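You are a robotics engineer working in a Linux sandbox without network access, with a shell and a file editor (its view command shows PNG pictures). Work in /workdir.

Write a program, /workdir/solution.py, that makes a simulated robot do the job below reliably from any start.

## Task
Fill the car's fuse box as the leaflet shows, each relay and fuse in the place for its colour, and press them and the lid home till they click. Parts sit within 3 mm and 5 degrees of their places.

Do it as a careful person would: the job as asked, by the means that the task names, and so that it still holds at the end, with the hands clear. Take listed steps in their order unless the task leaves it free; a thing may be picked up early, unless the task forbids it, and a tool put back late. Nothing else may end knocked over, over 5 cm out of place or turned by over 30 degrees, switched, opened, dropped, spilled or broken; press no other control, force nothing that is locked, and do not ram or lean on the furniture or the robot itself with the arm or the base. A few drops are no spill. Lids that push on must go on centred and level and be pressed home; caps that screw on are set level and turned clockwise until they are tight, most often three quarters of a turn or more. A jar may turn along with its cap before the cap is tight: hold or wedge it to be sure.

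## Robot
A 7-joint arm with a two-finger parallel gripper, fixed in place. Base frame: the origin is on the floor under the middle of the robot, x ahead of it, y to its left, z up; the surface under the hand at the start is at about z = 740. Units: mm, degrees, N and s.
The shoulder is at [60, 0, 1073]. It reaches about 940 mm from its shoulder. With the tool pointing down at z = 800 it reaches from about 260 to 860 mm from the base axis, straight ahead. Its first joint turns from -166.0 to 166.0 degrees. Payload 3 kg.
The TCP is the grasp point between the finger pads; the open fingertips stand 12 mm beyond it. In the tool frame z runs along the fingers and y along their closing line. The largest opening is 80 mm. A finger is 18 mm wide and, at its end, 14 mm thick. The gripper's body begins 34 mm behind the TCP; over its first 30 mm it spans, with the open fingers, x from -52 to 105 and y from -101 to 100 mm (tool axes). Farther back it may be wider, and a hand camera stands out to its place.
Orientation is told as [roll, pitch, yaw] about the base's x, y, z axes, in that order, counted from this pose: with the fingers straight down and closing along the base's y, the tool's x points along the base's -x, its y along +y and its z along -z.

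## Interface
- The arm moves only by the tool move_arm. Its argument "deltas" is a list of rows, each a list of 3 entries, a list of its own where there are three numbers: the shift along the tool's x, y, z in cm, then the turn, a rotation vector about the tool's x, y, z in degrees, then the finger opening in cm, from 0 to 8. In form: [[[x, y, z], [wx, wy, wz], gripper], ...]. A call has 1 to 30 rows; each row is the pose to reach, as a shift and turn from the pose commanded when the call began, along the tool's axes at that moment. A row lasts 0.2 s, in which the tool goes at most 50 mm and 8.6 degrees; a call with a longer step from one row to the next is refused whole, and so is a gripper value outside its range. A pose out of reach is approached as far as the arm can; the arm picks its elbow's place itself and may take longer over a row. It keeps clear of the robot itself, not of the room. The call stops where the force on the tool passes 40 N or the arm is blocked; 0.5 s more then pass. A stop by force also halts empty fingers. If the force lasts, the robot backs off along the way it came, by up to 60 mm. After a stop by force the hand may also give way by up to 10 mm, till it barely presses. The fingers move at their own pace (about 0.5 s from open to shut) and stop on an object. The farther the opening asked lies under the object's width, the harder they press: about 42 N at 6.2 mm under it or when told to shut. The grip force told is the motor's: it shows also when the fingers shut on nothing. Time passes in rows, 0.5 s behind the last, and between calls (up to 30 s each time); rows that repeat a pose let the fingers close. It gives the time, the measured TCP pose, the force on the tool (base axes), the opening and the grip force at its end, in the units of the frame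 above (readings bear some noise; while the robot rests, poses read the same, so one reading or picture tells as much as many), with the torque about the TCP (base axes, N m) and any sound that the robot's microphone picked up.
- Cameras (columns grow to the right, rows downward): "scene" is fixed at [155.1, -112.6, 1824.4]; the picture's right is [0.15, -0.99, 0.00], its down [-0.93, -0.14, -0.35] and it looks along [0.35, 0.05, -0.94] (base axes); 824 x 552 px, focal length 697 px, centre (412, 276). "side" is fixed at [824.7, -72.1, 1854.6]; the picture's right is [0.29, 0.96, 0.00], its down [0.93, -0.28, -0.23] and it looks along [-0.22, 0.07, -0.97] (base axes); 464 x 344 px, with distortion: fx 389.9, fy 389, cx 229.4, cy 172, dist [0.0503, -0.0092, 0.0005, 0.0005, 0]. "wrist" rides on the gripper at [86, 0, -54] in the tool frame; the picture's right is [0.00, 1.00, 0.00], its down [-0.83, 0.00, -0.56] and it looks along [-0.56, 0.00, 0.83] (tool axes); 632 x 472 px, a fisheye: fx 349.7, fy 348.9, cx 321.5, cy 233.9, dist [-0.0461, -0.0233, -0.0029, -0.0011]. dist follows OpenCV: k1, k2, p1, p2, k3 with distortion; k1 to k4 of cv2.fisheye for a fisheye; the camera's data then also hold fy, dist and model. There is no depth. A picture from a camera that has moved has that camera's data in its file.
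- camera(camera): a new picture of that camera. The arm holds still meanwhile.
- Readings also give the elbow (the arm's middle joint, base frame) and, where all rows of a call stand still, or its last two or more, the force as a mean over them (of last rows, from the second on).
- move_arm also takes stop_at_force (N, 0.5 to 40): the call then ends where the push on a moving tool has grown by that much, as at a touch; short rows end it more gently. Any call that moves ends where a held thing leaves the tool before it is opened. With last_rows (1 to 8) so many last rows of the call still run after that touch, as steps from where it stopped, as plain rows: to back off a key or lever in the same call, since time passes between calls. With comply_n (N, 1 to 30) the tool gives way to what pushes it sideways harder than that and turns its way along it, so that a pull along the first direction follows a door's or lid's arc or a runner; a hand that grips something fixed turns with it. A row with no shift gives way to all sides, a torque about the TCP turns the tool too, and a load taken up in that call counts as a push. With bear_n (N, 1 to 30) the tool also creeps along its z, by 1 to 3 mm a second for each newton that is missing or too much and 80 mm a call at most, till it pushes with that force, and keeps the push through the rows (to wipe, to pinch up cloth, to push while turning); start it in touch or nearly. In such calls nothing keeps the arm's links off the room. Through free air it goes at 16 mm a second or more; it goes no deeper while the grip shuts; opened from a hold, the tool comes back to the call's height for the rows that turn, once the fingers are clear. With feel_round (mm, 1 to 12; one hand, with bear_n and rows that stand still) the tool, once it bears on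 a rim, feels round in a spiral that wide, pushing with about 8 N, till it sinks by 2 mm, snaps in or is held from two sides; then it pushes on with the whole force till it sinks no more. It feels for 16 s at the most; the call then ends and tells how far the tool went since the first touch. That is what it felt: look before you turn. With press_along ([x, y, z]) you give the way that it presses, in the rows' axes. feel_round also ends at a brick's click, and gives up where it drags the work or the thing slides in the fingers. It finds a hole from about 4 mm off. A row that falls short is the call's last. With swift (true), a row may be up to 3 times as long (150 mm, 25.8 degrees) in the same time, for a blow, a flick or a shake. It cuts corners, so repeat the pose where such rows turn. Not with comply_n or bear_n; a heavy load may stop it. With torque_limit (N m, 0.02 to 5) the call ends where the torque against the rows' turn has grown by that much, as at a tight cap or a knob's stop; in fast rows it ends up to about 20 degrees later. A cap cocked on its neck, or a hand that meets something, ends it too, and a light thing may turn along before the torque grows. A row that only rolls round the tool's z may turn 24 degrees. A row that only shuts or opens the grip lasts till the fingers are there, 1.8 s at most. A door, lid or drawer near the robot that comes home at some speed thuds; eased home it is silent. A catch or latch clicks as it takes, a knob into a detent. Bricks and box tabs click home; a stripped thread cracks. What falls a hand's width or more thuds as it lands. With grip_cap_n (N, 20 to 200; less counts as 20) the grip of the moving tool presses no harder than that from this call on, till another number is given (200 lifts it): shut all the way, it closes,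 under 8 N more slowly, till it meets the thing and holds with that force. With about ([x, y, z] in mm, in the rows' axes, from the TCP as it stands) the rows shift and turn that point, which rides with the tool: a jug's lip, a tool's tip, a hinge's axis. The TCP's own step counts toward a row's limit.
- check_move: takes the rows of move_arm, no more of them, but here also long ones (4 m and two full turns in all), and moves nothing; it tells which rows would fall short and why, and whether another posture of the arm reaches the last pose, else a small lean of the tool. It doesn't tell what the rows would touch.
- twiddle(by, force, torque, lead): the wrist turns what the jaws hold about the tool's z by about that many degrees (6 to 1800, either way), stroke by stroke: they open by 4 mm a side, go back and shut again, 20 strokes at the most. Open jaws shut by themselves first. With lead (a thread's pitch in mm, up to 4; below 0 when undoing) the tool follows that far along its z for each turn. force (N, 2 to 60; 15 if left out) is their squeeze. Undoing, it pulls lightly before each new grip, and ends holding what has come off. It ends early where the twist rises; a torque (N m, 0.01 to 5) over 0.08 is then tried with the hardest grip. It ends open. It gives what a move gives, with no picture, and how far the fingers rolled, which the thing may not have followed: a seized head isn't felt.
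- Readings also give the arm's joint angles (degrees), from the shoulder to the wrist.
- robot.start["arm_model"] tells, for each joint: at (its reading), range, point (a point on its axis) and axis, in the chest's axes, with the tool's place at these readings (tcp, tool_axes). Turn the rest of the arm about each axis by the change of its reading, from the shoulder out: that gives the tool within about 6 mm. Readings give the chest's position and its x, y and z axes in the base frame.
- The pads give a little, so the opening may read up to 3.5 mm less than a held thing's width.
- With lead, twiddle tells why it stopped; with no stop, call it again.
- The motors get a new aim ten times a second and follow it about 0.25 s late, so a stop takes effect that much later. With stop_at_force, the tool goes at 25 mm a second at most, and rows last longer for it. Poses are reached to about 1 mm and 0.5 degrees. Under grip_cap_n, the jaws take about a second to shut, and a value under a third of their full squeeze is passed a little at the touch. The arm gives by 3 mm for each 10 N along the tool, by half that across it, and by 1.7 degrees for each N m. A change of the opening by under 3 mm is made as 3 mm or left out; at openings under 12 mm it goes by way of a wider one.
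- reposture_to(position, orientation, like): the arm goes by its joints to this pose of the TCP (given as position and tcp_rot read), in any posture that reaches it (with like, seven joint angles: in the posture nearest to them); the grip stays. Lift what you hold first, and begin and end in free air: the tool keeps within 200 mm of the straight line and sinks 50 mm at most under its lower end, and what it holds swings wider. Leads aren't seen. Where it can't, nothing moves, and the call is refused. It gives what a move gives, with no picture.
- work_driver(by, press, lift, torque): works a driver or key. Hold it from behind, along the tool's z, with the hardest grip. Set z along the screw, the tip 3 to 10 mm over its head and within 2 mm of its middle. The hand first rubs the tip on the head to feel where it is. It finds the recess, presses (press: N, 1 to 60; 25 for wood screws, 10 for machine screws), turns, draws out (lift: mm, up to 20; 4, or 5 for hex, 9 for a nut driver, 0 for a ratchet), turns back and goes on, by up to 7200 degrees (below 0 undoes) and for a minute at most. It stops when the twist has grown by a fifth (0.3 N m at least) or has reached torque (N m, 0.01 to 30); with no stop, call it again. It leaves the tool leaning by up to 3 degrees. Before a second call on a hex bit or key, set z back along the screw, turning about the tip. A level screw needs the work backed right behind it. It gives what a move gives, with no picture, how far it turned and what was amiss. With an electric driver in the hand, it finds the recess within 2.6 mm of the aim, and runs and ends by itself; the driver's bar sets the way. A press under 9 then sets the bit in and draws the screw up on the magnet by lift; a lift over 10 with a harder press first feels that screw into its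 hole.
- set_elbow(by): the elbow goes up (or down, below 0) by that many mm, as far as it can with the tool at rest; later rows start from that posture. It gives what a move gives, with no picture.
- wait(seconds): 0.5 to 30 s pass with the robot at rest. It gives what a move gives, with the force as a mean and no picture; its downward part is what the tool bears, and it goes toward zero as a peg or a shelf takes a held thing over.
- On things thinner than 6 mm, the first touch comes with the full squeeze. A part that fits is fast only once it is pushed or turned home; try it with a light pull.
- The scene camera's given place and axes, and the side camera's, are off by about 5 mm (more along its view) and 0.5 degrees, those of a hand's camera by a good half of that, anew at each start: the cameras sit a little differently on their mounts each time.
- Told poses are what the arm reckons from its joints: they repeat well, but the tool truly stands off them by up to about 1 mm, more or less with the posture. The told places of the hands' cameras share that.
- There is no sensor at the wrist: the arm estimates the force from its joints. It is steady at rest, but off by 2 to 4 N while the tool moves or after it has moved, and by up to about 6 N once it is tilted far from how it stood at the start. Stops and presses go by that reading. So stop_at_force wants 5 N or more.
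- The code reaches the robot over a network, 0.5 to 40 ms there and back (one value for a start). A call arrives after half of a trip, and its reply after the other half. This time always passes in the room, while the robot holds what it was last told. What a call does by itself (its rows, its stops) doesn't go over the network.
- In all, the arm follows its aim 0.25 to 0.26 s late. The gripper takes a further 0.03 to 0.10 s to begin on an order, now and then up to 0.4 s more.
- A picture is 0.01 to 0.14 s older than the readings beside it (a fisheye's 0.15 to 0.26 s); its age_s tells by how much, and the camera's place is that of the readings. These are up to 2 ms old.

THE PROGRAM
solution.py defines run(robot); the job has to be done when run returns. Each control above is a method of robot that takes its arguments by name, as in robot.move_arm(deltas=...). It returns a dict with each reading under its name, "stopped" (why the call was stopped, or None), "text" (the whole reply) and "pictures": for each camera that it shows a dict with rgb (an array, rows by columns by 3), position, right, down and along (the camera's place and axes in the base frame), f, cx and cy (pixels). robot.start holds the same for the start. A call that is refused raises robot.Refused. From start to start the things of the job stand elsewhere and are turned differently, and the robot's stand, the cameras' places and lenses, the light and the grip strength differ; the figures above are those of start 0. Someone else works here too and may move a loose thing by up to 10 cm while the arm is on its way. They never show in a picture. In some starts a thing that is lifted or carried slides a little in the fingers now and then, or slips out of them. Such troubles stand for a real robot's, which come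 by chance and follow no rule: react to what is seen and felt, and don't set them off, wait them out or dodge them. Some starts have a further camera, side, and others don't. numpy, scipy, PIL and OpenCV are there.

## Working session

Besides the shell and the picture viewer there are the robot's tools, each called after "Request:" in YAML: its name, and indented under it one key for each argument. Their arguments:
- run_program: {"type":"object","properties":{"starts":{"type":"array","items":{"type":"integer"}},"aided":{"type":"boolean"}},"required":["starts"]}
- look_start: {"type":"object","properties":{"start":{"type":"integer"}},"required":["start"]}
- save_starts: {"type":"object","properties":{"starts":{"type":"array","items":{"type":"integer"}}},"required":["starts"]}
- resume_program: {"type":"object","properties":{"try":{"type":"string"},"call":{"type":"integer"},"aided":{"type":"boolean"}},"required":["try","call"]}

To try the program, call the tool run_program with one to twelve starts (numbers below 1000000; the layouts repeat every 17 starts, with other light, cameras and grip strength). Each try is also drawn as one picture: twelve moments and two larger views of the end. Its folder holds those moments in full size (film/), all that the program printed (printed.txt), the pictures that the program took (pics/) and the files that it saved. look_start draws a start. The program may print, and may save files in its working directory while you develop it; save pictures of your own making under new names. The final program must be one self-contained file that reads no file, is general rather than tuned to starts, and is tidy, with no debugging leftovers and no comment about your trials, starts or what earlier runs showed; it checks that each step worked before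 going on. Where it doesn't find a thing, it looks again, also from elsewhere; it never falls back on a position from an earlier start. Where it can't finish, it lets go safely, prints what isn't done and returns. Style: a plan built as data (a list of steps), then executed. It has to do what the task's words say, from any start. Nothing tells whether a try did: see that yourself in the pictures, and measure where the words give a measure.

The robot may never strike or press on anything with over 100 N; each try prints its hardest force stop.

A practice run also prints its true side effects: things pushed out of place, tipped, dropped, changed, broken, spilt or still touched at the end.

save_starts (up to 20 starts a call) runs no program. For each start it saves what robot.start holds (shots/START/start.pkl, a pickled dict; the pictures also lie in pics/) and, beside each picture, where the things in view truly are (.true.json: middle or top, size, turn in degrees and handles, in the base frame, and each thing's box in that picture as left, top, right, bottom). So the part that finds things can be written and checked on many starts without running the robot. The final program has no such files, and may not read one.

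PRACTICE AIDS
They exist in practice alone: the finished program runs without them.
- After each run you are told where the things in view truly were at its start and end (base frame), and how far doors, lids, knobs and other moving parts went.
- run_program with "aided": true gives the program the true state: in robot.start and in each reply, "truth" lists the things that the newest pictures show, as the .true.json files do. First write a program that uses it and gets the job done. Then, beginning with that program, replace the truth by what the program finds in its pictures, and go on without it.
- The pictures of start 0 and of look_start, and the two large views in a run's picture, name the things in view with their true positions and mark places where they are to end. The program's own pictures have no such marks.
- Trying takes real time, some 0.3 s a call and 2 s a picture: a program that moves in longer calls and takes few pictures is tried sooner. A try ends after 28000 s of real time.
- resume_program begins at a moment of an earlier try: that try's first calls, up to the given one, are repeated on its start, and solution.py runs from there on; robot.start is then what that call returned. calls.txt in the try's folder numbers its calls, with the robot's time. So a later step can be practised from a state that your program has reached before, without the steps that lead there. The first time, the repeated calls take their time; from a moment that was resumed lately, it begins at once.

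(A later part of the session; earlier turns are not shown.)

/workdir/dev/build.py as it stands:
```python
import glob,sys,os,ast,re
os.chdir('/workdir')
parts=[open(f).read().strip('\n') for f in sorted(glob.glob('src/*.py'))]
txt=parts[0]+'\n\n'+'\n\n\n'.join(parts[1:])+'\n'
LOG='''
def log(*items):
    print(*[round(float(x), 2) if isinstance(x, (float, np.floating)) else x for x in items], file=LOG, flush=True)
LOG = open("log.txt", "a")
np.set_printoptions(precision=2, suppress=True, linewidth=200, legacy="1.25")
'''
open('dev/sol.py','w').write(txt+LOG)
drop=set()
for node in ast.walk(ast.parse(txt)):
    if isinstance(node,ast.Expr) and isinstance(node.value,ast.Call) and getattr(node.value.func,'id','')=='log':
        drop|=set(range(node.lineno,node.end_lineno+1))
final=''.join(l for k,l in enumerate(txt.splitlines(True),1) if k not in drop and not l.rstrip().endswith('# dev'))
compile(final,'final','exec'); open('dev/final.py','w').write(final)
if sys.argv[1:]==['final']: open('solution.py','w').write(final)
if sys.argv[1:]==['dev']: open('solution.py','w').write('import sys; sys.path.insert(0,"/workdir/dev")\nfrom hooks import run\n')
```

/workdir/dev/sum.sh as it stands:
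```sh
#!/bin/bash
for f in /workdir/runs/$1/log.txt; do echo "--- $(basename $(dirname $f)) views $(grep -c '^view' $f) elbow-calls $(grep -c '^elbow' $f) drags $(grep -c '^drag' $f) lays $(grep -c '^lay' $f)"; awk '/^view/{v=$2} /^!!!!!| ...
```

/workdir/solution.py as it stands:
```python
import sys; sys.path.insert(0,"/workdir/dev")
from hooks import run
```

Request:
run_program:
  starts: [2001,2002,2003,2004,2005,2006,2007,2008,2009,2010,2011,2012]

```text
start 2001: the program ran to its end; ended at 1342 s after 1018 calls; force stops 0; side effects: none; picture: runs/051_start2001/film.png
truly, at the start (base frame, mm): fuse box middle [484.0, 442.0, 765.0], turned -45.0 degrees; blue fuse middle [345.0, 716.0, 744.0], turned 159.0 degrees; orange fuse middle [258.0, 751.0, 744.0], turned 39.0 degrees; yellow fuse middle [380.0, 541.0, 744.0], turned 29.0 degrees; green fuse middle [244.0, 654.0, 767.0], turned -45.0 degrees; yellow fuse middle [191.0, 687.0, 744.0], turned 133.0 degrees; red fuse middle [428.0, 610.0, 749.0], turned -5.0 degrees; green fuse middle [343.0, 640.0, 767.0], turned -45.0 degrees; orange fuse middle [403.0, 573.0, 744.0], turned 35.0 degrees; white relay middle [658.0, 124.0, 750.0], turned 108.0 degrees; black relay middle [580.0, 276.0, 768.0], turned -45.0 degrees; blue relay middle [615.0, 366.0, 753.0], turned 135.0 degrees; black relay middle [698.0, 93.0, 754.0], turned -123.0 degrees; green relay middle [651.0, 205.0, 768.0], turned -45.0 degrees; clear lid middle [817.0, 266.0, 778.0], turned 80.0 degrees; fuse stand middle [308.0, 633.0, 751.0], turned -45.0 degrees
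truly, at the end (base frame, mm): fuse box middle [484.0, 442.0, 765.0], turned -45.0 degrees; blue fuse middle [415.0, 477.0, 789.0], turned -45.0 degrees; orange fuse middle [430.0, 462.0, 789.0], turned -45.0 degrees; yellow fuse middle [475.0, 417.0, 789.0], turned -45.0 degrees; green fuse middle [504.0, 388.0, 789.0], turned -45.0 degrees; yellow fuse middle [445.0, 447.0, 789.0], turned -45.0 degrees; red fuse middle [489.0, 402.0, 789.0], turned -45.0 degrees; green fuse middle [460.0, 432.0, 789.0], turned -45.0 degrees; orange fuse middle [519.0, 373.0, 789.0], turned -45.0 degrees; white relay middle [459.0, 513.0, 792.0], turned -45.0 degrees; black relay middle [483.0, 489.0, 792.0], turned -45.0 degrees; blue relay middle [507.0, 464.0, 793.0], turned -45.0 degrees; black relay middle [531.0, 441.0, 793.0], turned -45.0 degrees; green relay middle [555.0, 416.0, 793.0], turned -45.0 degrees; clear lid middle [484.0, 442.0, 804.0], turned 135.0 degrees; fuse box leaflet middle [680.0, 658.0, 873.0], turned -57.0 degrees
Done.

start 2002: the program ran to its end; ended at 1249 s after 991 calls; force stops 0; side effects: none; picture: runs/051_start2002/film.png
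truly, at the start (base frame, mm): fuse box middle [484.0, 442.0, 765.0], turned -45.0 degrees; blue fuse middle [330.0, 516.0, 747.0], turned 105.0 degrees; orange fuse middle [371.0, 684.0, 744.0], turned 58.0 degrees; yellow fuse middle [371.0, 612.0, 767.0], turned -45.0 degrees; green fuse middle [244.0, 654.0, 767.0], turned -45.0 degrees; yellow fuse middle [132.0, 609.0, 744.0], turned -23.0 degrees; red fuse middle [286.0, 697.0, 767.0], turned -45.0 degrees; green fuse middle [232.0, 530.0, 744.0], turned -124.0 degrees; orange fuse middle [167.0, 691.0, 744.0], turned 65.0 degrees; white relay middle [661.0, 95.0, 750.0], turned 83.0 degrees; black relay middle [520.0, 249.0, 750.0], turned 120.0 degrees; blue relay middle [588.0, 334.0, 754.0], turned 135.0 degrees; black relay middle [793.0, 158.0, 752.0], turned -36.0 degrees; green relay middle [651.0, 205.0, 768.0], turned -45.0 degrees; clear lid middle [732.0, 286.0, 780.0], turned -45.0 degrees; relay stand middle [704.0, 258.0, 750.0], turned -45.0 degrees
truly, at the end (base frame, mm): fuse box middle [484.0, 442.0, 765.0], turned -45.0 degrees; blue fuse middle [415.0, 477.0, 789.0], turned 135.0 degrees; orange fuse middle [519.0, 373.0, 789.0], turned -45.0 degrees; yellow fuse middle [475.0, 417.0, 789.0], turned -45.0 degrees; green fuse middle [504.0, 388.0, 789.0], turned -45.0 degrees; yellow fuse middle [445.0, 447.0, 789.0], turned -45.0 degrees; red fuse middle [489.0, 402.0, 789.0], turned -45.0 degrees; green fuse middle [460.0, 432.0, 789.0], turned -45.0 degrees; orange fuse middle [430.0, 462.0, 789.0], turned -45.0 degrees; white relay middle [459.0, 513.0, 793.0], turned -45.0 degrees; black relay middle [483.0, 488.0, 793.0], turned -45.0 degrees; blue relay middle [507.0,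 465.0, 793.0], turned -45.0 degrees; black relay middle [531.0, 441.0, 792.0], turned -45.0 degrees; green relay middle [555.0, 416.0, 792.0], turned -45.0 degrees; clear lid middle [484.0, 442.0, 804.0], turned -45.0 degrees; fuse box leaflet middle [673.0, 659.0, 873.0], turned -37.0 degrees
Done.

start 2003: the program ran to its end; ended at 1470 s after 1120 calls; force stops 0; side effects: none; picture: runs/051_start2003/film.png
truly, at the start (base frame, mm): fuse box middle [401.0, -439.0, 765.0], turned -149.0 degrees; blue fuse middle [633.0, -279.0, 767.0], turned -135.0 degrees; orange fuse middle [641.0, -343.0, 748.0], turned -61.0 degrees; yellow fuse middle [607.0, -376.0, 744.0], turned -137.0 degrees; green fuse middle [474.0, -292.0, 749.0], turned 154.0 degrees; yellow fuse middle [533.0, -365.0, 744.0], turned -57.0 degrees; red fuse middle [704.0, -231.0, 748.0], turned 45.0 degrees; green fuse middle [692.0, -307.0, 744.0], turned 83.0 degrees; orange fuse middle [541.0, -200.0, 744.0], turned 129.0 degrees; white relay middle [109.0, -758.0, 752.0], turned -168.0 degrees; black relay middle [219.0, -475.0, 750.0], turned 168.0 degrees; blue relay middle [205.0, -580.0, 768.0], turned -135.0 degrees; black relay middle [63.0, -618.0, 750.0], turned -129.0 degrees; green relay middle [170.0, -615.0, 768.0], turned -135.0 degrees; clear lid middle [251.0, -697.0, 780.0], turned -135.0 degrees; fuse stand middle [597.0, -272.0, 751.0], turned -135.0 degrees
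truly, at the end (base frame, mm): fuse box middle [401.0, -439.0, 765.0], turned -149.0 degrees; blue fuse middle [452.0, -381.0, 789.0], turned -149.0 degrees; orange fuse middle [326.0, -457.0, 789.0], turned -149.0 degrees; yellow fuse middle [379.0, -424.0, 789.0], turned -149.0 degrees; green fuse middle [343.0, -445.0, 789.0], turned -149.0 degrees; yellow fuse middle [415.0, -402.0, 789.0], turned 31.0 degrees; red fuse middle [361.0, -434.0, 789.0], turned -149.0 degrees; green fuse middle [397.0, -413.0, 789.0], turned -149.0 degrees; orange fuse middle [433.0, -391.0, 789.0], turned -149.0 degrees; white relay middle [475.0, -432.0, 793.0], turned -149.0 degrees; black relay middle [388.0, -484.0, 792.0], turned -149.0 degrees; blue relay middle [417.0, -467.0, 792.0], turned -149.0 degrees; black relay middle [446.0, -449.0, 792.0], turned -149.0 degrees; green relay middle [359.0, -501.0, 793.0], turned -149.0 degrees; clear lid middle [401.0, -439.0, 804.0], turned -149.0 degrees; fuse box leaflet middle [621.0, -661.0, 873.0], turned -143.0 degrees
Done.

start 2004: the program ran to its end; ended at 1402 s after 1107 calls; force stops 0; side effects: none; picture: runs/051_start2004/film.png
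truly, at the start (base frame, mm): fuse box middle [556.0, 429.0, 765.0], turned 125.0 degrees; blue fuse middle [350.0, 633.0, 767.0], turned -45.0 degrees; orange fuse middle [402.0, 694.0, 744.0], turned -175.0 degrees; yellow fuse middle [438.0, 619.0, 744.0], turned -51.0 degrees; green fuse middle [225.0, 503.0, 744.0], turned -103.0 degrees; yellow fuse middle [308.0, 590.0, 767.0], turned -45.0 degrees; red fuse middle [360.0, 695.0, 749.0], turned -39.0 degrees; green fuse middle [455.0, 564.0, 749.0], turned -43.0 degrees; orange fuse middle [300.0, 519.0, 744.0], turned -145.0 degrees; white relay middle [683.0, 101.0, 752.0], turned -162.0 degrees; black relay middle [556.0, 229.0, 750.0], turned -170.0 degrees; blue relay middle [691.0, 285.0, 758.0], turned -111.0 degrees; black relay middle [769.0, 55.0, 754.0], turned -33.0 degrees; green relay middle [708.0, 203.0, 758.0], turned -158.0 degrees; clear lid middle [864.0, 234.0, 778.0], turned 54.0 degrees; fuse stand middle [343.0, 598.0, 751.0], turned -45.0 degrees
truly, at the end (base frame, mm): fuse box middle [556.0, 429.0, 765.0], turned 125.0 degrees; blue fuse middle [617.0, 382.0, 789.0], turned 125.0 degrees; orange fuse middle [534.0, 503.0, 789.0], turned 125.0 degrees; yellow fuse middle [569.0, 451.0, 789.0], turned -55.0 degrees; green fuse middle [581.0, 433.0, 789.0], turned 125.0 degrees; yellow fuse middle [594.0, 416.0, 789.0], turned 125.0 degrees; red fuse middle [557.0, 468.0, 789.0], turned 125.0 degrees; green fuse middle [546.0, 485.0, 789.0], turned 125.0 degrees; orange fuse middle [605.0, 399.0, 789.0], turned 125.0 degrees; white relay middle [568.0, 354.0, 793.0], turned 125.0 degrees; black relay middle [549.0, 382.0, 793.0], turned -55.0 degrees; blue relay middle [530.0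, 410.0, 792.0], turned -55.0 degrees; black relay middle [510.0, 438.0, 792.0], turned -55.0 degrees; green relay middle [491.0, 466.0, 793.0], turned -55.0 degrees; clear lid middle [556.0, 429.0, 804.0], turned 125.0 degrees; fuse box leaflet middle [651.0, 650.0, 873.0], turned -44.0 degrees
Done.

start 2005: the program ran to its end; ended at 1338 s after 1036 calls; force stops 0; side effects: none; picture: runs/051_start2005/film.png
truly, at the start (base frame, mm): fuse box middle [661.0, -35.0, 765.0], turned -173.0 degrees; blue fuse middle [747.0, 167.0, 744.0], turned 12.0 degrees; orange fuse middle [635.0, 160.0, 767.0], turned -90.0 degrees; yellow fuse middle [484.0, 144.0, 744.0], turned -101.0 degrees; green fuse middle [651.0, 285.0, 748.0], turned 89.0 degrees; yellow fuse middle [757.0, 94.0, 744.0], turned -53.0 degrees; red fuse middle [695.0, 240.0, 767.0], turned -90.0 degrees; green fuse middle [695.0, 160.0, 767.0], turned -90.0 degrees; orange fuse middle [692.0, 69.0, 745.0], turned -102.0 degrees; white relay middle [569.0, -503.0, 754.0], turned -130.0 degrees; black relay middle [609.0, -223.0, 753.0], turned 90.0 degrees; blue relay middle [605.0, -315.0, 768.0], turned -90.0 degrees; black relay middle [694.0, -504.0, 751.0], turned -46.0 degrees; green relay middle [605.0, -365.0, 768.0], turned -90.0 degrees; clear lid middle [720.0, -365.0, 780.0], turned -90.0 degrees; fuse stand middle [665.0, 180.0, 751.0], turned -90.0 degrees
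truly, at the end (base frame, mm): fuse box middle [661.0, -35.0, 765.0], turned -173.0 degrees; blue fuse middle [731.0, -2.0, 789.0], turned -173.0 degrees; orange fuse middle [710.0, -5.0, 789.0], turned -173.0 degrees; yellow fuse middle [689.0, -8.0, 789.0], turned -173.0 degrees; green fuse middle [606.0, -18.0, 789.0], turned -173.0 degrees; yellow fuse middle [647.0, -13.0, 789.0], turned -173.0 degrees; red fuse middle [627.0, -15.0, 789.0], turned -173.0 degrees; green fuse middle [668.0, -10.0, 789.0], turned -173.0 degrees; orange fuse middle [585.0, -21.0, 789.0], turned -173.0 degrees; white relay middle [732.0, -59.0, 793.0], turned -173.0 degrees; black relay middle [699.0, -63.0, 793.0], turned -173.0 degrees; blue relay middle [665.0, -67.0, 793.0], turned -173.0 degrees; black relay middle [631.0, -71.0, 793.0], turned -173.0 degrees; green relay middle [597.0, -75.0, 792.0], turned -173.0 degrees; clear lid middle [661.0, -35.0, 804.0], turned -173.0 degrees; fuse stand middle [665.0, 180.0, 751.0], turned -90.0 degrees
Done.

start 2006: the program ran to its end; ended at 1255 s after 997 calls; force stops 0; side effects: none; picture: runs/051_start2006/film.png
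truly, at the start (base frame, mm): fuse box middle [605.0, 20.0, 765.0], turned -90.0 degrees; blue fuse middle [695.0, 279.0, 748.0], turned -3.0 degrees; orange fuse middle [456.0, 261.0, 744.0], turned -33.0 degrees; yellow fuse middle [645.0, 220.0, 767.0], turned -90.0 degrees; green fuse middle [524.0, 241.0, 744.0], turned -141.0 degrees; yellow fuse middle [585.0, 300.0, 767.0], turned -90.0 degrees; red fuse middle [645.0, 340.0, 767.0], turned -90.0 degrees; green fuse middle [695.0, 383.0, 744.0], turned 170.0 degrees; orange fuse middle [459.0, 173.0, 744.0], turned 27.0 degrees; white relay middle [489.0, -332.0, 750.0], turned -16.0 degrees; black relay middle [555.0, -165.0, 768.0], turned -90.0 degrees; blue relay middle [733.0, -133.0, 756.0], turned 68.0 degrees; black relay middle [498.0, -380.0, 750.0], turned 162.0 degrees; green relay middle [555.0, -265.0, 768.0], turned -90.0 degrees; clear lid middle [713.0, -335.0, 777.0], turned -127.0 degrees; fuse stand middle [615.0, 280.0, 751.0], turned -90.0 degrees
truly, at the end (base frame, mm): fuse box middle [605.0, 20.0, 765.0], turned -90.0 degrees; blue fuse middle [580.0, 93.0, 789.0], turned -90.0 degrees; orange fuse middle [581.0, 72.0, 789.0], turned -90.0 degrees; yellow fuse middle [581.0, 51.0, 789.0], turned -90.0 degrees; green fuse middle [581.0, 30.0, 789.0], turned -90.0 degrees; yellow fuse middle [580.0, 9.0, 789.0], turned -90.0 degrees; red fuse middle [581.0, -12.0, 789.0], turned -90.0 degrees; green fuse middle [581.0, -33.0, 789.0], turned -90.0 degrees; orange fuse middle [581.0, -54.0, 789.0], turned -90.0 degrees; white relay middle [637.0, 88.0, 793.0], turned -90.0 degrees; black relay middle [637.0, 54.0, 793.0], turned -90.0 degrees; blue relay middle [637.0, 20.0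, 792.0], turned -90.0 degrees; black relay middle [637.0, -14.0, 793.0], turned -90.0 degrees; green relay middle [637.0, -48.0, 793.0], turned -90.0 degrees; clear lid middle [605.0, 20.0, 804.0], turned -90.0 degrees; fuse box leaflet middle [881.0, 18.0, 873.0], turned -94.0 degrees
Done.

start 2007: the program ran to its end; ended at 1345 s after 1081 calls; force stops 1, the hardest at 40 N; side effects: none; picture: runs/051_start2007/film.png
truly, at the start (base frame, mm): fuse box middle [491.0, 397.0, 765.0], turned 26.0 degrees; blue fuse middle [285.0, 506.0, 744.0], turned -170.0 degrees; orange fuse middle [215.0, 630.0, 744.0], turned -145.0 degrees; yellow fuse middle [370.0, 479.0, 747.0], turned -65.0 degrees; green fuse middle [279.0, 619.0, 767.0], turned -45.0 degrees; yellow fuse middle [364.0, 708.0, 744.0], turned 115.0 degrees; red fuse middle [473.0, 567.0, 744.0], turned -29.0 degrees; green fuse middle [411.0, 651.0, 744.0], turned -177.0 degrees; orange fuse middle [364.0, 534.0, 767.0], turned -45.0 degrees; white relay middle [734.0, 26.0, 750.0], turned -26.0 degrees; black relay middle [564.0, 232.0, 750.0], turned 94.0 degrees; blue relay middle [683.0, 345.0, 758.0], turned 136.0 degrees; black relay middle [674.0, 93.0, 750.0], turned 99.0 degrees; green relay middle [688.0, 175.0, 768.0], turned -44.0 degrees; clear lid middle [843.0, 243.0, 780.0], turned -150.0 degrees; relay stand middle [740.0, 229.0, 750.0], turned -44.0 degrees
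truly, at the end (base frame, mm): fuse box middle [491.0, 397.0, 765.0], turned 26.0 degrees; blue fuse middle [436.0, 342.0, 789.0], turned 26.0 degrees; orange fuse middle [568.0, 408.0, 789.0], turned 26.0 degrees; yellow fuse middle [474.0, 361.0, 789.0], turned 26.0 degrees; green fuse middle [493.0, 370.0, 789.0], turned 26.0 degrees; yellow fuse middle [511.0, 380.0, 789.0], turned 26.0 degrees; red fuse middle [530.0, 389.0, 789.0], turned 26.0 degrees; green fuse middle [549.0, 399.0, 789.0], turned 26.0 degrees; orange fuse middle [455.0, 352.0, 789.0], turned 26.0 degrees; white relay middle [416.0, 395.0, 793.0], turned 26.0 degrees; black relay middle [508.0, 440.0, 793.0], turned 26.0 degrees; blue relay middle [477.0, 425.0, 793.0], turned 26.0 degrees; black relay middle [447.0, 410.0, 792.0], turned 26.0 degrees; green relay middle [538.0, 455.0, 792.0], turned 26.0 degrees; clear lid middle [491.0, 397.0, 804.0], turned -154.0 degrees; fuse stand middle [343.0, 597.0, 751.0], turned -45.0 degrees
Done.

start 2008: the program ran to its end; ended at 1267 s after 1004 calls; force stops 0; side effects: none; picture: runs/051_start2008/film.png
truly, at the start (base frame, mm): fuse box middle [578.0, 398.0, 765.0], turned 41.0 degrees; blue fuse middle [395.0, 679.0, 767.0], turned -46.0 degrees; orange fuse middle [380.0, 608.0, 767.0], turned -46.0 degrees; yellow fuse middle [451.0, 621.0, 767.0], turned -46.0 degrees; green fuse middle [324.0, 666.0, 767.0], turned -46.0 degrees; yellow fuse middle [338.0, 741.0, 748.0], turned 132.0 degrees; red fuse middle [421.0, 725.0, 747.0], turned 8.0 degrees; green fuse middle [423.0, 650.0, 767.0], turned -46.0 degrees; orange fuse middle [481.0, 659.0, 747.0], turned 44.0 degrees; white relay middle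 [695.0, 109.0, 750.0], turned -78.0 degrees; black relay middle [594.0, 236.0, 750.0], turned 135.0 degrees; blue relay middle [698.0, 234.0, 768.0], turned -48.0 degrees; black relay middle [761.0, 50.0, 750.0], turned 108.0 degrees; green relay middle [732.0, 197.0, 768.0], turned -48.0 degrees; clear lid middle [817.0, 275.0, 780.0], turned -48.0 degrees
truly, at the end (base frame, mm): fuse box middle [577.0, 398.0, 765.0], turned 41.0 degrees; blue fuse middle [538.0, 331.0, 789.0], turned 41.0 degrees; orange fuse middle [554.0, 345.0, 789.0], turned 41.0 degrees; yellow fuse middle [570.0, 359.0, 789.0], turned 41.0 degrees; green fuse middle [585.0, 373.0, 789.0], turned 41.0 degrees; yellow fuse middle [601.0, 386.0, 789.0], turned 41.0 degrees; red fuse middle [617.0, 400.0, 789.0], turned 41.0 degrees; green fuse middle [633.0, 415.0, 789.0], turned 41.0 degrees; orange fuse middle [649.0, 428.0, 789.0], turned 41.0 degrees; white relay middle [505.0, 377.0, 793.0], turned 41.0 degrees; black relay middle [582.0, 444.0, 793.0], turned 41.0 degrees; blue relay middle [557.0, 422.0, 792.0], turned 41.0 degrees; black relay middle [531.0, 399.0, 793.0], turned 41.0 degrees; green relay middle [608.0, 467.0, 793.0], turned 41.0 degrees; clear lid middle [577.0, 398.0, 804.0], turned -139.0 degrees; fuse box leaflet middle [770.0, 634.0, 873.0], turned -52.0 degrees
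Done.

start 2009: the program ran to its end; ended at 1346 s after 1047 calls; force stops 1, the hardest at 40 N; side effects: none; picture: runs/051_start2009/film.png
truly, at the start (base frame, mm): fuse box middle [605.0, -130.0, 765.0], turned -90.0 degrees; blue fuse middle [533.0, 223.0, 744.0], turned -81.0 degrees; orange fuse middle [638.0, 24.0, 744.0], turned 80.0 degrees; yellow fuse middle [645.0, 70.0, 767.0], turned -90.0 degrees; green fuse middle [699.0, 46.0, 744.0], turned -113.0 degrees; yellow fuse middle [585.0, 150.0, 767.0], turned -90.0 degrees; red fuse middle [645.0, 190.0, 767.0], turned -90.0 degrees; green fuse middle [602.0, 242.0, 744.0], turned -41.0 degrees; orange fuse middle [532.0, 130.0, 744.0], turned -112.0 degrees; white relay middle [555.0, -465.0, 768.0], turned -90.0 degrees; black relay middle [546.0, -276.0, 750.0], turned -5.0 degrees; blue relay middle [663.0, -283.0, 756.0], turned 90.0 degrees; black relay middle [469.0, -498.0, 750.0], turned 165.0 degrees; green relay middle [555.0, -415.0, 768.0], turned -90.0 degrees; clear lid middle [691.0, -479.0, 780.0], turned -122.0 degrees; fuse stand middle [615.0, 130.0, 751.0], turned -90.0 degrees
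truly, at the end (base frame, mm): fuse box middle [605.0, -130.0, 765.0], turned -90.0 degrees; blue fuse middle [581.0, -56.0, 790.0], turned -90.0 degrees; orange fuse middle [581.0, -203.0, 789.0], turned -90.0 degrees; yellow fuse middle [581.0, -98.0, 789.0], turned -90.0 degrees; green fuse middle [581.0, -119.0, 789.0], turned -90.0 degrees; yellow fuse middle [581.0, -140.0, 789.0], turned -90.0 degrees; red fuse middle [581.0, -161.0, 789.0], turned -90.0 degrees; green fuse middle [581.0, -182.0, 789.0], turned -90.0 degrees; orange fuse middle [581.0, -77.0, 789.0], turned -90.0 degrees; white relay middle [637.0, -62.0, 793.0], turned -90.0 degrees; black relay middle [637.0, -164.0, 793.0], turned -90.0 degrees; blue relay middle [637.0, -130.0, 793.0], turned -90.0 degrees; black relay middle [637.0, -96.0, 792.0], turned -90.0 degrees; green relay middle [637.0, -198.0, 793.0], turned -90.0 degrees; clear lid middle [605.0, -130.0, 804.0], turned 90.0 degrees; fuse box leaflet middle [894.0, -125.0, 873.0], turned -97.0 degrees
Done.

start 2010: the program ran to its end; ended at 1742 s after 1273 calls; force stops 1, the hardest at 40 N; side effects: none; picture: runs/051_start2010/film.png
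truly, at the start (base frame, mm): fuse box middle [459.0, 528.0, 765.0], turned -117.0 degrees; blue fuse middle [315.0, 739.0, 767.0], turned -45.0 degrees; orange fuse middle [238.0, 661.0, 747.0], turned -146.0 degrees; yellow fuse middle [406.0, 716.0, 747.0], turned -141.0 degrees; green fuse middle [376.0, 766.0, 744.0], turned -176.0 degrees; yellow fuse middle [231.0, 774.0, 749.0], turned 143.0 degrees; red fuse middle [197.0, 683.0, 744.0], turned 19.0 degrees; green fuse middle [338.0, 611.0, 768.0], turned -135.0 degrees; orange fuse middle [381.0, 634.0, 749.0], turned -45.0 degrees; white relay middle [752.0, 238.0, 758.0], turned -40.0 degrees; black relay middle [555.0, 378.0, 750.0], turned 29.0 degrees; blue relay middle [647.0, 457.0, 756.0], turned 135.0 degrees; black relay middle [728.0, 151.0, 750.0], turned 142.0 degrees; green relay middle [651.0, 276.0, 768.0], turned -45.0 degrees; clear lid middle [812.0, 354.0, 779.0], turned 160.0 degrees; relay stand middle [704.0, 329.0, 750.0], turned -45.0 degrees
truly, at the end (base frame, mm): fuse box middle [459.0, 528.0, 765.0], turned -117.0 degrees; blue fuse middle [472.0, 604.0, 789.0], turned -117.0 degrees; orange fuse middle [461.0, 586.0, 789.0], turned -117.0 degrees; yellow fuse middle [452.0, 567.0, 789.0], turned 63.0 degrees; green fuse middle [442.0, 548.0, 789.0], turned -117.0 degrees; yellow fuse middle [433.0, 530.0, 789.0], turned -117.0 degrees; red fuse middle [423.0, 511.0, 789.0], turned -117.0 degrees; green fuse middle [414.0, 492.0, 789.0], turned -117.0 degrees; orange fuse middle [404.0, 474.0, 789.0], turned -117.0 degrees; white relay middle [518.0, 574.0, 793.0], turned -117.0 degrees; black relay middle [472.0, 483.0, 792.0], turned -117.0 degrees; blue relay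 middle [487.0, 513.0, 793.0], turned 63.0 degrees; black relay middle [503.0, 543.0, 793.0], turned -117.0 degrees; green relay middle [456.0, 453.0, 793.0], turned -117.0 degrees; clear lid middle [459.0, 528.0, 804.0], turned -117.0 degrees; fuse stand middle [310.0, 712.0, 751.0], turned -46.0 degrees
Done.

start 2011: the program ran to its end; ended at 1447 s after 1106 calls; force stops 0; side effects: none; picture: runs/051_start2011/film.png
truly, at the start (base frame, mm): fuse box middle [414.0, 513.0, 765.0], turned -45.0 degrees; blue fuse middle [179.0, 791.0, 747.0], turned 135.0 degrees; orange fuse middle [315.0, 765.0, 744.0], turned 52.0 degrees; yellow fuse middle [215.0, 822.0, 751.0], turned 154.0 degrees; green fuse middle [201.0, 630.0, 747.0], turned -137.0 degrees; yellow fuse middle [202.0, 696.0, 767.0], turned -45.0 degrees; red fuse middle [216.0, 767.0, 767.0], turned -45.0 degrees; green fuse middle [355.0, 716.0, 744.0], turned 175.0 degrees; orange fuse middle [103.0, 541.0, 744.0], turned 113.0 degrees; white relay middle [722.0, 230.0, 756.0], turned -56.0 degrees; black relay middle [466.0, 324.0, 750.0], turned 127.0 degrees; blue relay middle [542.0, 413.0, 758.0], turned 128.0 degrees; black relay middle [605.0, 184.0, 754.0], turned -135.0 degrees; green relay middle [580.0, 276.0, 768.0], turned -45.0 degrees; clear lid middle [661.0, 357.0, 780.0], turned -45.0 degrees; relay stand middle [633.0, 329.0, 750.0], turned -45.0 degrees
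truly, at the end (base frame, mm): fuse box middle [414.0, 513.0, 765.0], turned -45.0 degrees; blue fuse middle [345.0, 547.0, 789.0], turned -45.0 degrees; orange fuse middle [449.0, 444.0, 789.0], turned -45.0 degrees; yellow fuse middle [404.0, 488.0, 789.0], turned -45.0 degrees; green fuse middle [389.0, 503.0, 789.0], turned -45.0 degrees; yellow fuse middle [374.0, 518.0, 789.0], turned -45.0 degrees; red fuse middle [419.0, 473.0, 789.0], turned -45.0 degrees; green fuse middle [434.0, 459.0, 789.0], turned -45.0 degrees; orange fuse middle [359.0, 533.0, 789.0], turned -45.0 degrees; white relay middle [388.0, 583.0, 793.0], turned -45.0 degrees; black relay middle [461.0, 512.0, 792.0], turned -45.0 degrees; blue relay middle [436.0, 535.0, 793.0], turned -45.0 degrees; black relay middle [412.0, 559.0, 793.0], turned -45.0 degrees; green relay middle [485.0, 487.0, 792.0], turned -45.0 degrees; clear lid middle [414.0, 513.0, 804.0], turned -45.0 degrees; fuse box leaflet middle [607.0, 719.0, 873.0], turned -35.0 degrees
Done.

start 2012: the program ran to its end; ended at 1318 s after 1021 calls; force stops 0; side effects: none; picture: runs/051_start2012/film.png
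truly, at the start (base frame, mm): fuse box middle [603.0, 415.0, 765.0], turned -65.0 degrees; blue fuse middle [491.0, 532.0, 749.0], turned -45.0 degrees; orange fuse middle [511.0, 625.0, 744.0], turned 122.0 degrees; yellow fuse middle [477.0, 576.0, 767.0], turned -45.0 degrees; green fuse middle [294.0, 616.0, 747.0], turned 131.0 degrees; yellow fuse middle [457.0, 496.0, 749.0], turned -47.0 degrees; red fuse middle [392.0, 661.0, 767.0], turned -45.0 degrees; green fuse middle [499.0, 670.0, 744.0], turned 22.0 degrees; orange fuse middle [435.0, 534.0, 767.0], turned -45.0 degrees; white relay middle [747.0, 100.0, 750.0], turned -17.0 degrees; black relay middle [633.0, 206.0, 750.0], turned 133.0 degrees; blue relay middle [738.0, 201.0, 768.0], turned -47.0 degrees; black relay middle [825.0, 36.0, 750.0], turned 65.0 degrees; green relay middle [772.0, 165.0, 768.0], turned -47.0 degrees; clear lid middle [923.0, 227.0, 780.0], turned -8.0 degrees
truly, at the end (base frame, mm): fuse box middle [603.0, 415.0, 765.0], turned -64.0 degrees; blue fuse middle [550.0, 471.0, 789.0], turned -64.0 degrees; orange fuse middle [613.0, 338.0, 789.0], turned -64.0 degrees; yellow fuse middle [568.0, 433.0, 789.0], turned -64.0 degrees; green fuse middle [577.0, 414.0, 789.0], turned -64.0 degrees; yellow fuse middle [586.0, 395.0, 789.0], turned -64.0 degrees; red fuse middle [595.0, 376.0, 789.0], turned -64.0 degrees; green fuse middle [604.0, 357.0, 789.0], turned 116.0 degrees; orange fuse middle [559.0, 452.0, 789.0], turned -64.0 degrees; white relay middle [603.0, 490.0, 793.0], turned -64.0 degrees; black relay middle [617.0, 459.0, 792.0], turned -64.0 degrees; blue relay middle [632.0, 429.0, 792.0], turned -64.0 degrees; black relay middle [647.0, 398.0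, 792.0], turned -64.0 degrees; green relay middle [662.0, 368.0, 793.0], turned -64.0 degrees; clear lid middle [603.0, 415.0, 804.0], turned 116.0 degrees; fuse box leaflet middle [793.0, 626.0, 873.0], turned -39.0 degrees
Done.
```

```bash
cd /workdir; cp dev/final_039.py solution.py; bash dev/sum.sh '051*' 130 12; cat src/20_arm.py | sed -n '/def follow/,/def line/p'
```

```text
--- 051_start2001 views 103 elbow-calls 0 drags 2 lays 9
--- 051_start2002 views 97 elbow-calls 0 drags 0 lays 9
--- 051_start2003 views 109 elbow-calls 0 drags 2 lays 9
65: the green fuse did not click [ 390.7 -417.4 831.4] [-0.7 -1.6 0.5] -14.39
91: the green fuse was not where it had been [ 329.5 -219.1 956.8] [ 0.9 -0.5 -0.3] 6.66
--- 051_start2004 views 107 elbow-calls 0 drags 0 lays 12
--- 051_start2005 views 108 elbow-calls 0 drags 1 lays 8
30: the arm stopped on its way (stopped in row 12: the held thing left the tool; the commanded pose is now the measured one) [ 590
86: the arm stopped on its way (stopped in row 7: the held thing left the tool; the commanded pose is now the measured one) [658.1
--- 051_start2006 views 94 elbow-calls 0 drags 0 lays 8
--- 051_start2007 views 104 elbow-calls 0 drags 0 lays 10
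28: the black relay has slid in the fingers [448.8 411.2 829. ] [-0.5 -1.1 0.1] -24.72
98: the orange fuse has slid in the fingers [573.5 411.7 830.9] [ 1.1 -0.1 0.9] -46.45
--- 051_start2008 views 98 elbow-calls 0 drags 1 lays 6
68: the arm stopped on its way (stopped in row 19: the held thing left the tool; the commanded pose is now the measured one) [298.
--- 051_start2009 views 104 elbow-calls 0 drags 1 lays 8
14: the lid met something where it was to stand [ 349.5 -244. 809.8] [-1. -0.5 0.5] 28.64
22: the fingers missed the black relay [ 472.3 -499.4 754.6] [ 0.5 -0.5 0.8] 14.3
--- 051_start2010 views 129 elbow-calls 0 drags 3 lays 12
30: the arm stopped on its way (stopped in row 6: the held thing left the tool; the commanded pose is now the measured one) [589.6
69: the hand met something beside the yellow fuse [411.1 722. 761.4] [ 1.8 -1.1 0.8] -22.78
78: the arm stopped on its way (stopped in row 16: the held thing left the tool; the commanded pose is now the measured one) [401.
--- 051_start2011 views 110 elbow-calls 0 drags 2 lays 10
59: the fingers missed the orange fuse [105.2 534.9 753.5] [-0.2 -0.2 -0.3] 19.35
--- 051_start2012 views 102 elbow-calls 0 drags 1 lays 8
51: the blue fuse was not where it had been [576.6 590.9 955.3] [-1.7 -0.4 1.2] -28.04
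    def follow(self, poses, **options):
        """Run through the poses, one to a row; False if the robot stopped on the way."""
        while poses:
            count = 1
            while (count < min(30, len(poses))
                   and norm(turn_between(self.aim.R, poses[count].R)) < 165):
                count += 1
            batch, poses = poses[:count], poses[count:]
            self.reading = self.robot.move_arm(deltas=self._rows(batch), **options)
            if self.reading.get("heard"):
                self.sounds.append(str(self.reading["heard"]))
            if self.reading["stopped"] or any(key.startswith("out of reach") for key in self.reading):
                if not self.reading["stopped"]:  # dev
                    log("reach", [(k, v) for k, v in self.reading.items() if k.startswith("out of")], self.reading["joint angles"], posture(batch[-1]).angles.round())
                self.aim = self.pose
                return False
            self.aim = batch[-1]
        return True

    def line(self, goal, step=30.0, **options):
```

```bash
cd /workdir; cat dev/lg.sh; grep -c -i "passed its limit" runs/051*/log.txt | tr '\n' ' '; echo; bash dev/lg.sh 051_start2009 12 23 'elbow|fit ' 170 | head -50
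```

```text
#!/bin/bash
# lg.sh run fromview toview [exclude-regex] [width]
awk -v a=$2 -v b=$3 '/^view/{v=$2} v>=a && v<=b {print}' /workdir/runs/$1/log.txt | grep -v "${4:-^zzz}" | sed 's/  */ /g; s/array(//g' | cut -c1-${5:-130}
runs/051_start2001/log.txt:0 runs/051_start2002/log.txt:0 runs/051_start2003/log.txt:0 runs/051_start2004/log.txt:0 runs/051_start2005/log.txt:0 runs/051_start2006/log.txt:0 runs/051_start2007/log.txt:0 runs/051_start2008/log.txt:0 runs/051_start2009/log.txt:1 runs/051_start2010/log.txt:0 runs/051_start2011/log.txt:0 runs/051_start2012/log.txt:0 
view 12 [ 690.2 -478.8 885. ] [58. 0. 0.] t 65.7 elbow -3 q [-38 61 2 51 -3 68 -94] [ -0. 68. -95.]
check relay stand 578 0.54 [-0.44 0.39 0. ] 0.05
check lid 386 0.42 [-0.24 0.27 0. ] -0.14
lid 0.51 [ 690.11 -478.65 748.85] [-0. -0. 1.]
take lid 200.0 0.21 [58. 0. -0.] short 0.0 off [-0.35 -0.37 0.15] width 13.7
 width 13.8 [-1.3 0.3 2.1]
view 13 [ 689.8 -478.9 845.8] [58. 1. -0.] t 78.9 elbow -4 q [-38 63 2 52 -3 64 -94] [ -1. 64. -95.]
 held lid 0.67 [-0.91 1.88 62.71] [-0.16 1.88 0.17] [ 0.49 -0.13 0.1 ]
view 14 [ 348.9 -245.6 832.8] [-90. 1. -1.] t 85.1 elbow 13 q [-10 4 -29 159 7 18 45] [ 0. 18. 50.]
 held lid 0.75 [-2.33 0.65 62.78] [-1.42 -1.23 0.07] [-0.15 0.14 0.01]
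 touch 8 10.0 [-0.3 -1.2 -0.3]
 touch 9 10.0 [-1. -0.5 0.5]
park [ 349.33 -246.35 740. ] -90.0 short 10.0
!!!!! the lid met something where it was to stand [ 349.5 -244. 809.8] [-1. -0.5 0.5] 28.64

view 15 [ 349.2 -244.8 844.6] [-90. 1. -0.] t 96.1 elbow 4 q [-10 1 -30 160 2 20 48] [ 1. 20. 49.]
 held lid 0.76 [-2.01 0.14 69.25] [ 0.32 -0.51 6.47] [-0.16 -0.18 -0.14]
view 16 [ 372.2 -216.5 839.1] [75. 0. -0.] t 103.5 elbow 6 q [ -14 2 -20 160 2 18 -110] [ -1. 18. -109.]
 held lid 0.72 [-1.59 1.31 72.02] [0.42 1.17 2.77] [-0.02 0.02 -0.01]
 touch 8 3.47 [ 0. -0.8 -1.6]
 touch 9 3.27 [-0.5 -0.5 -0.8]
park [ 373.5 -214.75 740. ] 75.0 short 3.27
===== press the white relay home
view 17 [ 560.3 -468.1 890.7] [-28. -0. 0.] t 121.7 elbow 59 q [-22 38 -25 94 20 52 -26] [ 0. 49. -15.]
view 18 [ 554.8 -465.5 858.4] [90. 0. -0.] t 127.7 elbow -17 q [ -49 38 6 97 -5 46 -130] [ 0. 46. -134.]
check relay stand 786 0.57 [0.32 0. 0. ] -0.16
measure white relay 2 0.64 [ 553.93 -464.75 773.97] [-0.34 0.15 0.08] [-0. -0. 1.]
measure green relay 2 0.59 [ 554.16 -414.96 774.39] [-0.18 0. 0.12] [0. 0. 1.]
take white relay 200.0 0.14 [89. 0. 0.] short 0.0 off [0.87 0.15 0.63] width 28.0
 width 27.6 [-0.4 -0.5 0.9]
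view 19 [495.3 -41.5 855.8] [120. 1. -0.] t 144.8 elbow -16 q [ -30 7 23 150 -7 24 -120] [ -1. 24. -125.]
 held white relay 0.76 [-0.53 1.63 8.83] [-0.64 1.63 -0.7 ] [-0.03 0.03 -0.73] 0.0
view 20 [636.5 -61.2 829.8] [89. 0. 0.] t 151.8 elbow -34 q [-20 28 14 120 -12 33 -87] [ -0. 32. -95.]
check box 262 0.64 [-0.33 -0.89 0. ] -0.03
 box 0.67 [-0.31 0.06 0.09] [-0.45 0.1 0.07]
 held white relay 0.77 [0.22 1.5 8.6 ] [ 0.74 -0.12 -0.22] [0.15 0.29 0.46] 0.0
insert white relay [89. 0. -0.] [637. -62.39 806.79]
 push [-0.1 0.19 10.71] [-0.3 0.9 3. ]
 push [0.2 0.19 8.21] [-1.3 1.3 5.5]
 push [0.2 0.19 6.91] [0.1 2.1 6. ]
 push [0.2 0.19 6.51] [-0.9 2.3 9.8]
 push [0.2 0.09 5.11] [ 0. 0.5 13.9]
 push [0.1 0.29 4.51] [ 0.4 2.2 16.1]
 push [0.2 0.29 0.51] [ 0.4 1.6 14. ]
 press [0.2 0.29 0.51] [ 0.4 1.6 14. ] 27.6 ['snap'] None
===== press the black relay home
view 21 [ 471.3 -494.1 866.1] [105. -0. -0.] t 178.7 elbow -26 q [ -60 32 11 106 -8 43 -150] [ 0. 43. -155.]
view 22 [ 467.9 -499. 829. ] [-15. -10. 0.] t 183.7 elbow 17 q [-45 34 -6 111 20 28 -52] [ 14. 27. -48.]
check relay stand 717 0.67 [ 0.33 -0.42 0. ] -0.12
measure black relay 2 0.62 [ 472.91 -499.65 750.56] [0.06 0.55 0.67] [-1. 0. 0.]
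```

```bash
cd /workdir; python3 - <<'EOF'
for run in ("038_start1024","051_start2007","051_start2009","051_start2010","051_start2001"):
    L=[l.split() for l in open(f"/workdir/runs/{run}/calls.txt")]
    t=[float(l[1]) for l in L]; d=[0]+[round(b-a,1) for a,b in zip(t,t[1:])]
    out=[]
    for i in range(8,len(L)-4):
        if d[i] in (0.9,1.0) and all(1.05<x<1.25 for x in d[i-4:i]) and 1.2<d[i+1]<2.3:
            out.append(f"{i+3}:{d[i+2]}")
    print(run," ".join(out))
EOF
grep -n "log(" src/80_job.py | cut -c1-170
```

```text
038_start1024 129:0.9 206:1.1 282:1.5 431:1.2 483:1.1 530:1.2 631:0.9 702:1.0 782:0.9 855:1.2 958:1.2 1073:1.4 1146:1.1
051_start2007 142:1.2 228:1.1 305:0.9 381:1.6 431:1.1 512:1.1 562:0.9 644:1.3 767:0.9 847:0.9 1025:1.4 1078:1.5
051_start2009 129:1.2 241:1.4 320:1.1 408:1.0 617:0.9 792:1.0 840:1.1 1044:1.6
051_start2010 149:1.1 232:1.1 342:1.1 491:1.4 538:1.1 941:1.1 1018:1.5 1153:1.1 1226:1.6
051_start2001 215:1.1 289:1.1 359:0.9 485:0.9 561:1.1 631:1.1 675:1.1 768:1.3 895:1.5 973:1.6 1015:1.2
65:            log("  touch", force, short, arm.force)
81:        log("  width", arm.width, arm.force)
107:            log("take", item.name, grasp.force, grasp.cost, np.array(hand_angles(grasp.hand.R)).round(),
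135:        log("  regrip", arm.width)
141:            log("  met", arm.pose.p - home.p, arm.force)
160:                log("    push", arm.pose.p - home.p, arm.force)
171:        log("  press", arm.pose.p - home.p, arm.force, arm.width, arm.sounds[heard:], arm.reading["stopped"])
187:        log("put down", arm.pose.p)
246:        log("drag", part.name, plan.cost, plan.shift, np.array(hand_angles(plan.hand.R)).round(), "short", short)
252:            log("  dragged", arm.pose.p - start.p, arm.force, arm.reading["stopped"])
262:        log("pry", part.name, part.pose.p, plan.cost, "short", short, arm.force)
270:        log("   rock", arm.pose.p - plan.hand.p, arm.force, idle, arm.torque, dot(arm.torque - idle, unit(plan.rock)), arm.width)
293:        log("lay", part.name, release.cost, np.array(hand_angles(release.hand.R)).round(), "short", arm.pose.p[2] - release.hand.p[2])
325:        log("insert", part.name, np.array(hand_angles(goal.R)).round(), goal.p)
364:        log("lid", quality, scene.lid.pose.p, scene.lid.pose.R[2])
388:        log("park", station.p, station.yaw, "short", short)
413:        log("close", home.p)
445:                log("!!!!!", setback, self.arm.pose.p, self.arm.force, self.arm.elbow_drift)
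446:                log(*([] if isinstance(setback, Setback) else [__import__("traceback").format_exc()]))
482:        log("=====", step.title)
```

```bash
cd /workdir; grep -n -B9 -A3 "passed its limit" runs/051_start2009/log.txt | sed 's/  */ /g' | cut -c1-190; for r in 2007 2010; do echo == $r; grep -E "^  press|^  dragged|rock" runs/051_start$r/log.txt | sed 's/  */ /g' | cut -c1-120; done
```

```text
242- push [ 0.47 -0.36 6.54] [ 0.1 -1.7 3.9]
243- push [ 0.37 -0.26 5.64] [-1.5 -1.3 8.5]
244- push [ 0.27 -0.36 4.74] [-1.3 1.3 11. ]
245- push [ 0.27 -0.26 4.44] [-1.3 0.6 16.5]
246- push [ 0.27 -0.26 4.34] [-3. 1.3 21.5]
247- push [ 0.37 -0.26 4.24] [-3.8 1.7 23.9]
248- push [ 0.27 -0.16 4.24] [-2.3 0.6 19.1]
249- push [ 0.47 -0.16 4.34] [-4. 1.3 24. ]
250- push [ 0.37 -0.16 4.24] [-1.1 1.5 27.6]
251: press [-0.33 0.84 -0.16] [-0.9 -0.6 0.8] 28.8 ['snap'] stopped in row 2: the force on the tool passed its limit at 40 N (the readings are from after the stop); the commanded pose is now
252-===== press the orange fuse home
253-view 61 [519.5 135.5 860.5] [131. 0. -0.] t 709.4 elbow -30 q [ -10 12 26 142 -11 28 -106] [ -0. 27. -114.]
254-view 62 [520.2 130.3 828. ] [-2. -0. 0.] t 714.8 elbow -6 q [ 12 15 4 142 -2 23 19] [ 0. 23. 17.]
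== 2007
 press [1.08 0.06 0.34] [ 4.8 2.8 13.6] 27.3 ['snap'] None
 press [ 0.06 -0.05 -0.58] [-0.3 0.4 14.2] 27.2 ['snap'] None
 press [0.14 0.02 0.69] [ 0. -0.8 12.4] 27.3 ['snap'] None
 press [0.21 0.17 0.66] [ 4.8 2.8 12.6] 27.3 ['snap'] None
 press [ 0.33 -0.11 0.77] [ 3.2 0.7 12.5] 27.4 ['snap'] None
 press [0.2 0.42 0.37] [ 3. 1.1 10.3] 28.4 ['snap'] None
 press [-0.99 -0.59 0.44] [1.4 0.3 8.8] 28.6 ['snap'] None
 press [-0.05 0.08 0.1 ] [ 1.6 0.2 10.2] 28.4 ['snap'] None
 press [0.54 0.31 1.58] [ 3.1 2.5 15.9] 28.6 ['snap'] None
 press [-0.25 0.02 1.04] [ 2.2 -0.2 11.4] 28.6 ['snap'] None
 press [-0.03 0.12 -0.23] [ 1.7 -0.2 12.1] 28.3 ['snap'] None
 press [-0.16 -0.33 -1.15] [ 1. -2.1 13.1] 28.6 ['snap'] None
 press [ 1.23 0.48 -0.44] [ 5.7 2.7 14.9] 28.1 ['snap'] None
 press [0.18 0.47 0.15] [-2.2 -2.2 19.6] 13.7 ['snap'] None
== 2010
 press [-0.14 -0.12 0.33] [ 3.5 1.5 13. ] 27.2 ['snap'] None
 press [ 0.11 -0.52 0.73] [ 2. 4.9 13. ] 27.5 ['snap'] None
 press [-0.3 0.18 0.32] [ 4.3 3.4 11.2] 27.5 ['snap'] None
 dragged [24.2 65.3 2.9] [ 1.4 -2.2 10.1] None
 press [-0.57 -0.45 0.12] [-0.7 -2.5 16.6] 27.5 ['snap'] None
 press [ 0.25 -0.27 0.03] [ 2.9 0.7 12.2] 27.5 ['snap'] None
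 press [-0.15 -0.11 -0.15] [ 0.3 0.7 10.5] 28.6 ['snap'] None
 dragged [-12. -30.9 0.1] [1. 0.5 5.2] None
 press [-0.38 -0.04 0.01] [ 2.6 1.2 11.8] 28.6 ['snap'] None
 press [-0.45 0.31 -0.22] [ 1.1 1.7 17. ] 28.6 ['snap'] None
 dragged [-60.4 -71.4 2.8] [3.6 1.4 6.1] None
 press [-0.18 0.14 -0.53] [ 0.7 1.3 12.5] 28.6 ['snap'] None
 press [-0.33 0.12 1.15] [1.9 2.4 9.4] 28.6 ['snap'] None
 press [0.08 0.37 0.64] [ 1.9 -1.5 8. ] 28.6 ['snap'] None
 rock [-5.42 7.49 10.2 ] [ 1.4 -1. 7.6] [-0.09 0.14 0.06] [ 0.71 0.97 -0.06] -1.15 28.6
 rock [-4.74 7.47 10.9 ] [-0.7 -0.4 10.2] [-0.18 0.59 0.02] [ 0.18 0.13 -0.09] 0.06 28.6
 press [ 0. -0.19 -0.44] [0.6 0.8 8.3] 28.6 ['snap'] None
 press [-0.3 -0.25 0.03] [ 1.5 -1.2 10.2] 28.6 ['snap'] None
 press [0.45 0.53 0.74] [ 2.8 2.4 18.6] 13.9 ['snap'] None
```

```bash
cd /workdir; python3 dev/build.py final; cmp solution.py dev/final_039.py && echo unchanged; python3 -m pyflakes solution.py 2>&1 | head; grep -nE "open\(|pickle|truth|import os|import sys|[^.a-z_]log\(|# dev|TODO" solution.py; grep -n "print(" solution.py; awk 'length>120' solution.py | wc -l; python3 - <<'EOF'
import ast
t=ast.parse(open('/workdir/solution.py').read())
for f in ast.walk(t):
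    if isinstance(f,ast.FunctionDef):
        st={n.id for n in ast.walk(f) if isinstance(n,ast.Name) and isinstance(n.ctx,ast.Store)}|{a.arg for a in f.args.args}
        ld={n.id for n in ast.walk(f) if isinstance(n,ast.Name) and isinstance(n.ctx,ast.Load)}
        if u:=st-ld-{'_','self'}: print(f.name,u)
EOF
```

```text
unchanged
python3.13: No module named pyflakes
653:# Each colour as a stretch in the plane of log(red / green) and log(blue / green), both taken
910:    def footprint(self, thing, margin):
969:            best[grid.footprint(thing, 20)] = 0
1034:            free |= grid.footprint(thing, 30 if thing.shape is LID else 14)
1073:    dark = np.any([grid.footprint(thing, 0) for thing in things if thing.shape in (BOX, LID)], axis=0)
2365:            print(f"Cannot {step.title}: {trouble}.")
2366:            print("Not done: " + "; ".join(other.title for other in todo) + ".")
2371:    print("Done.")
0
```

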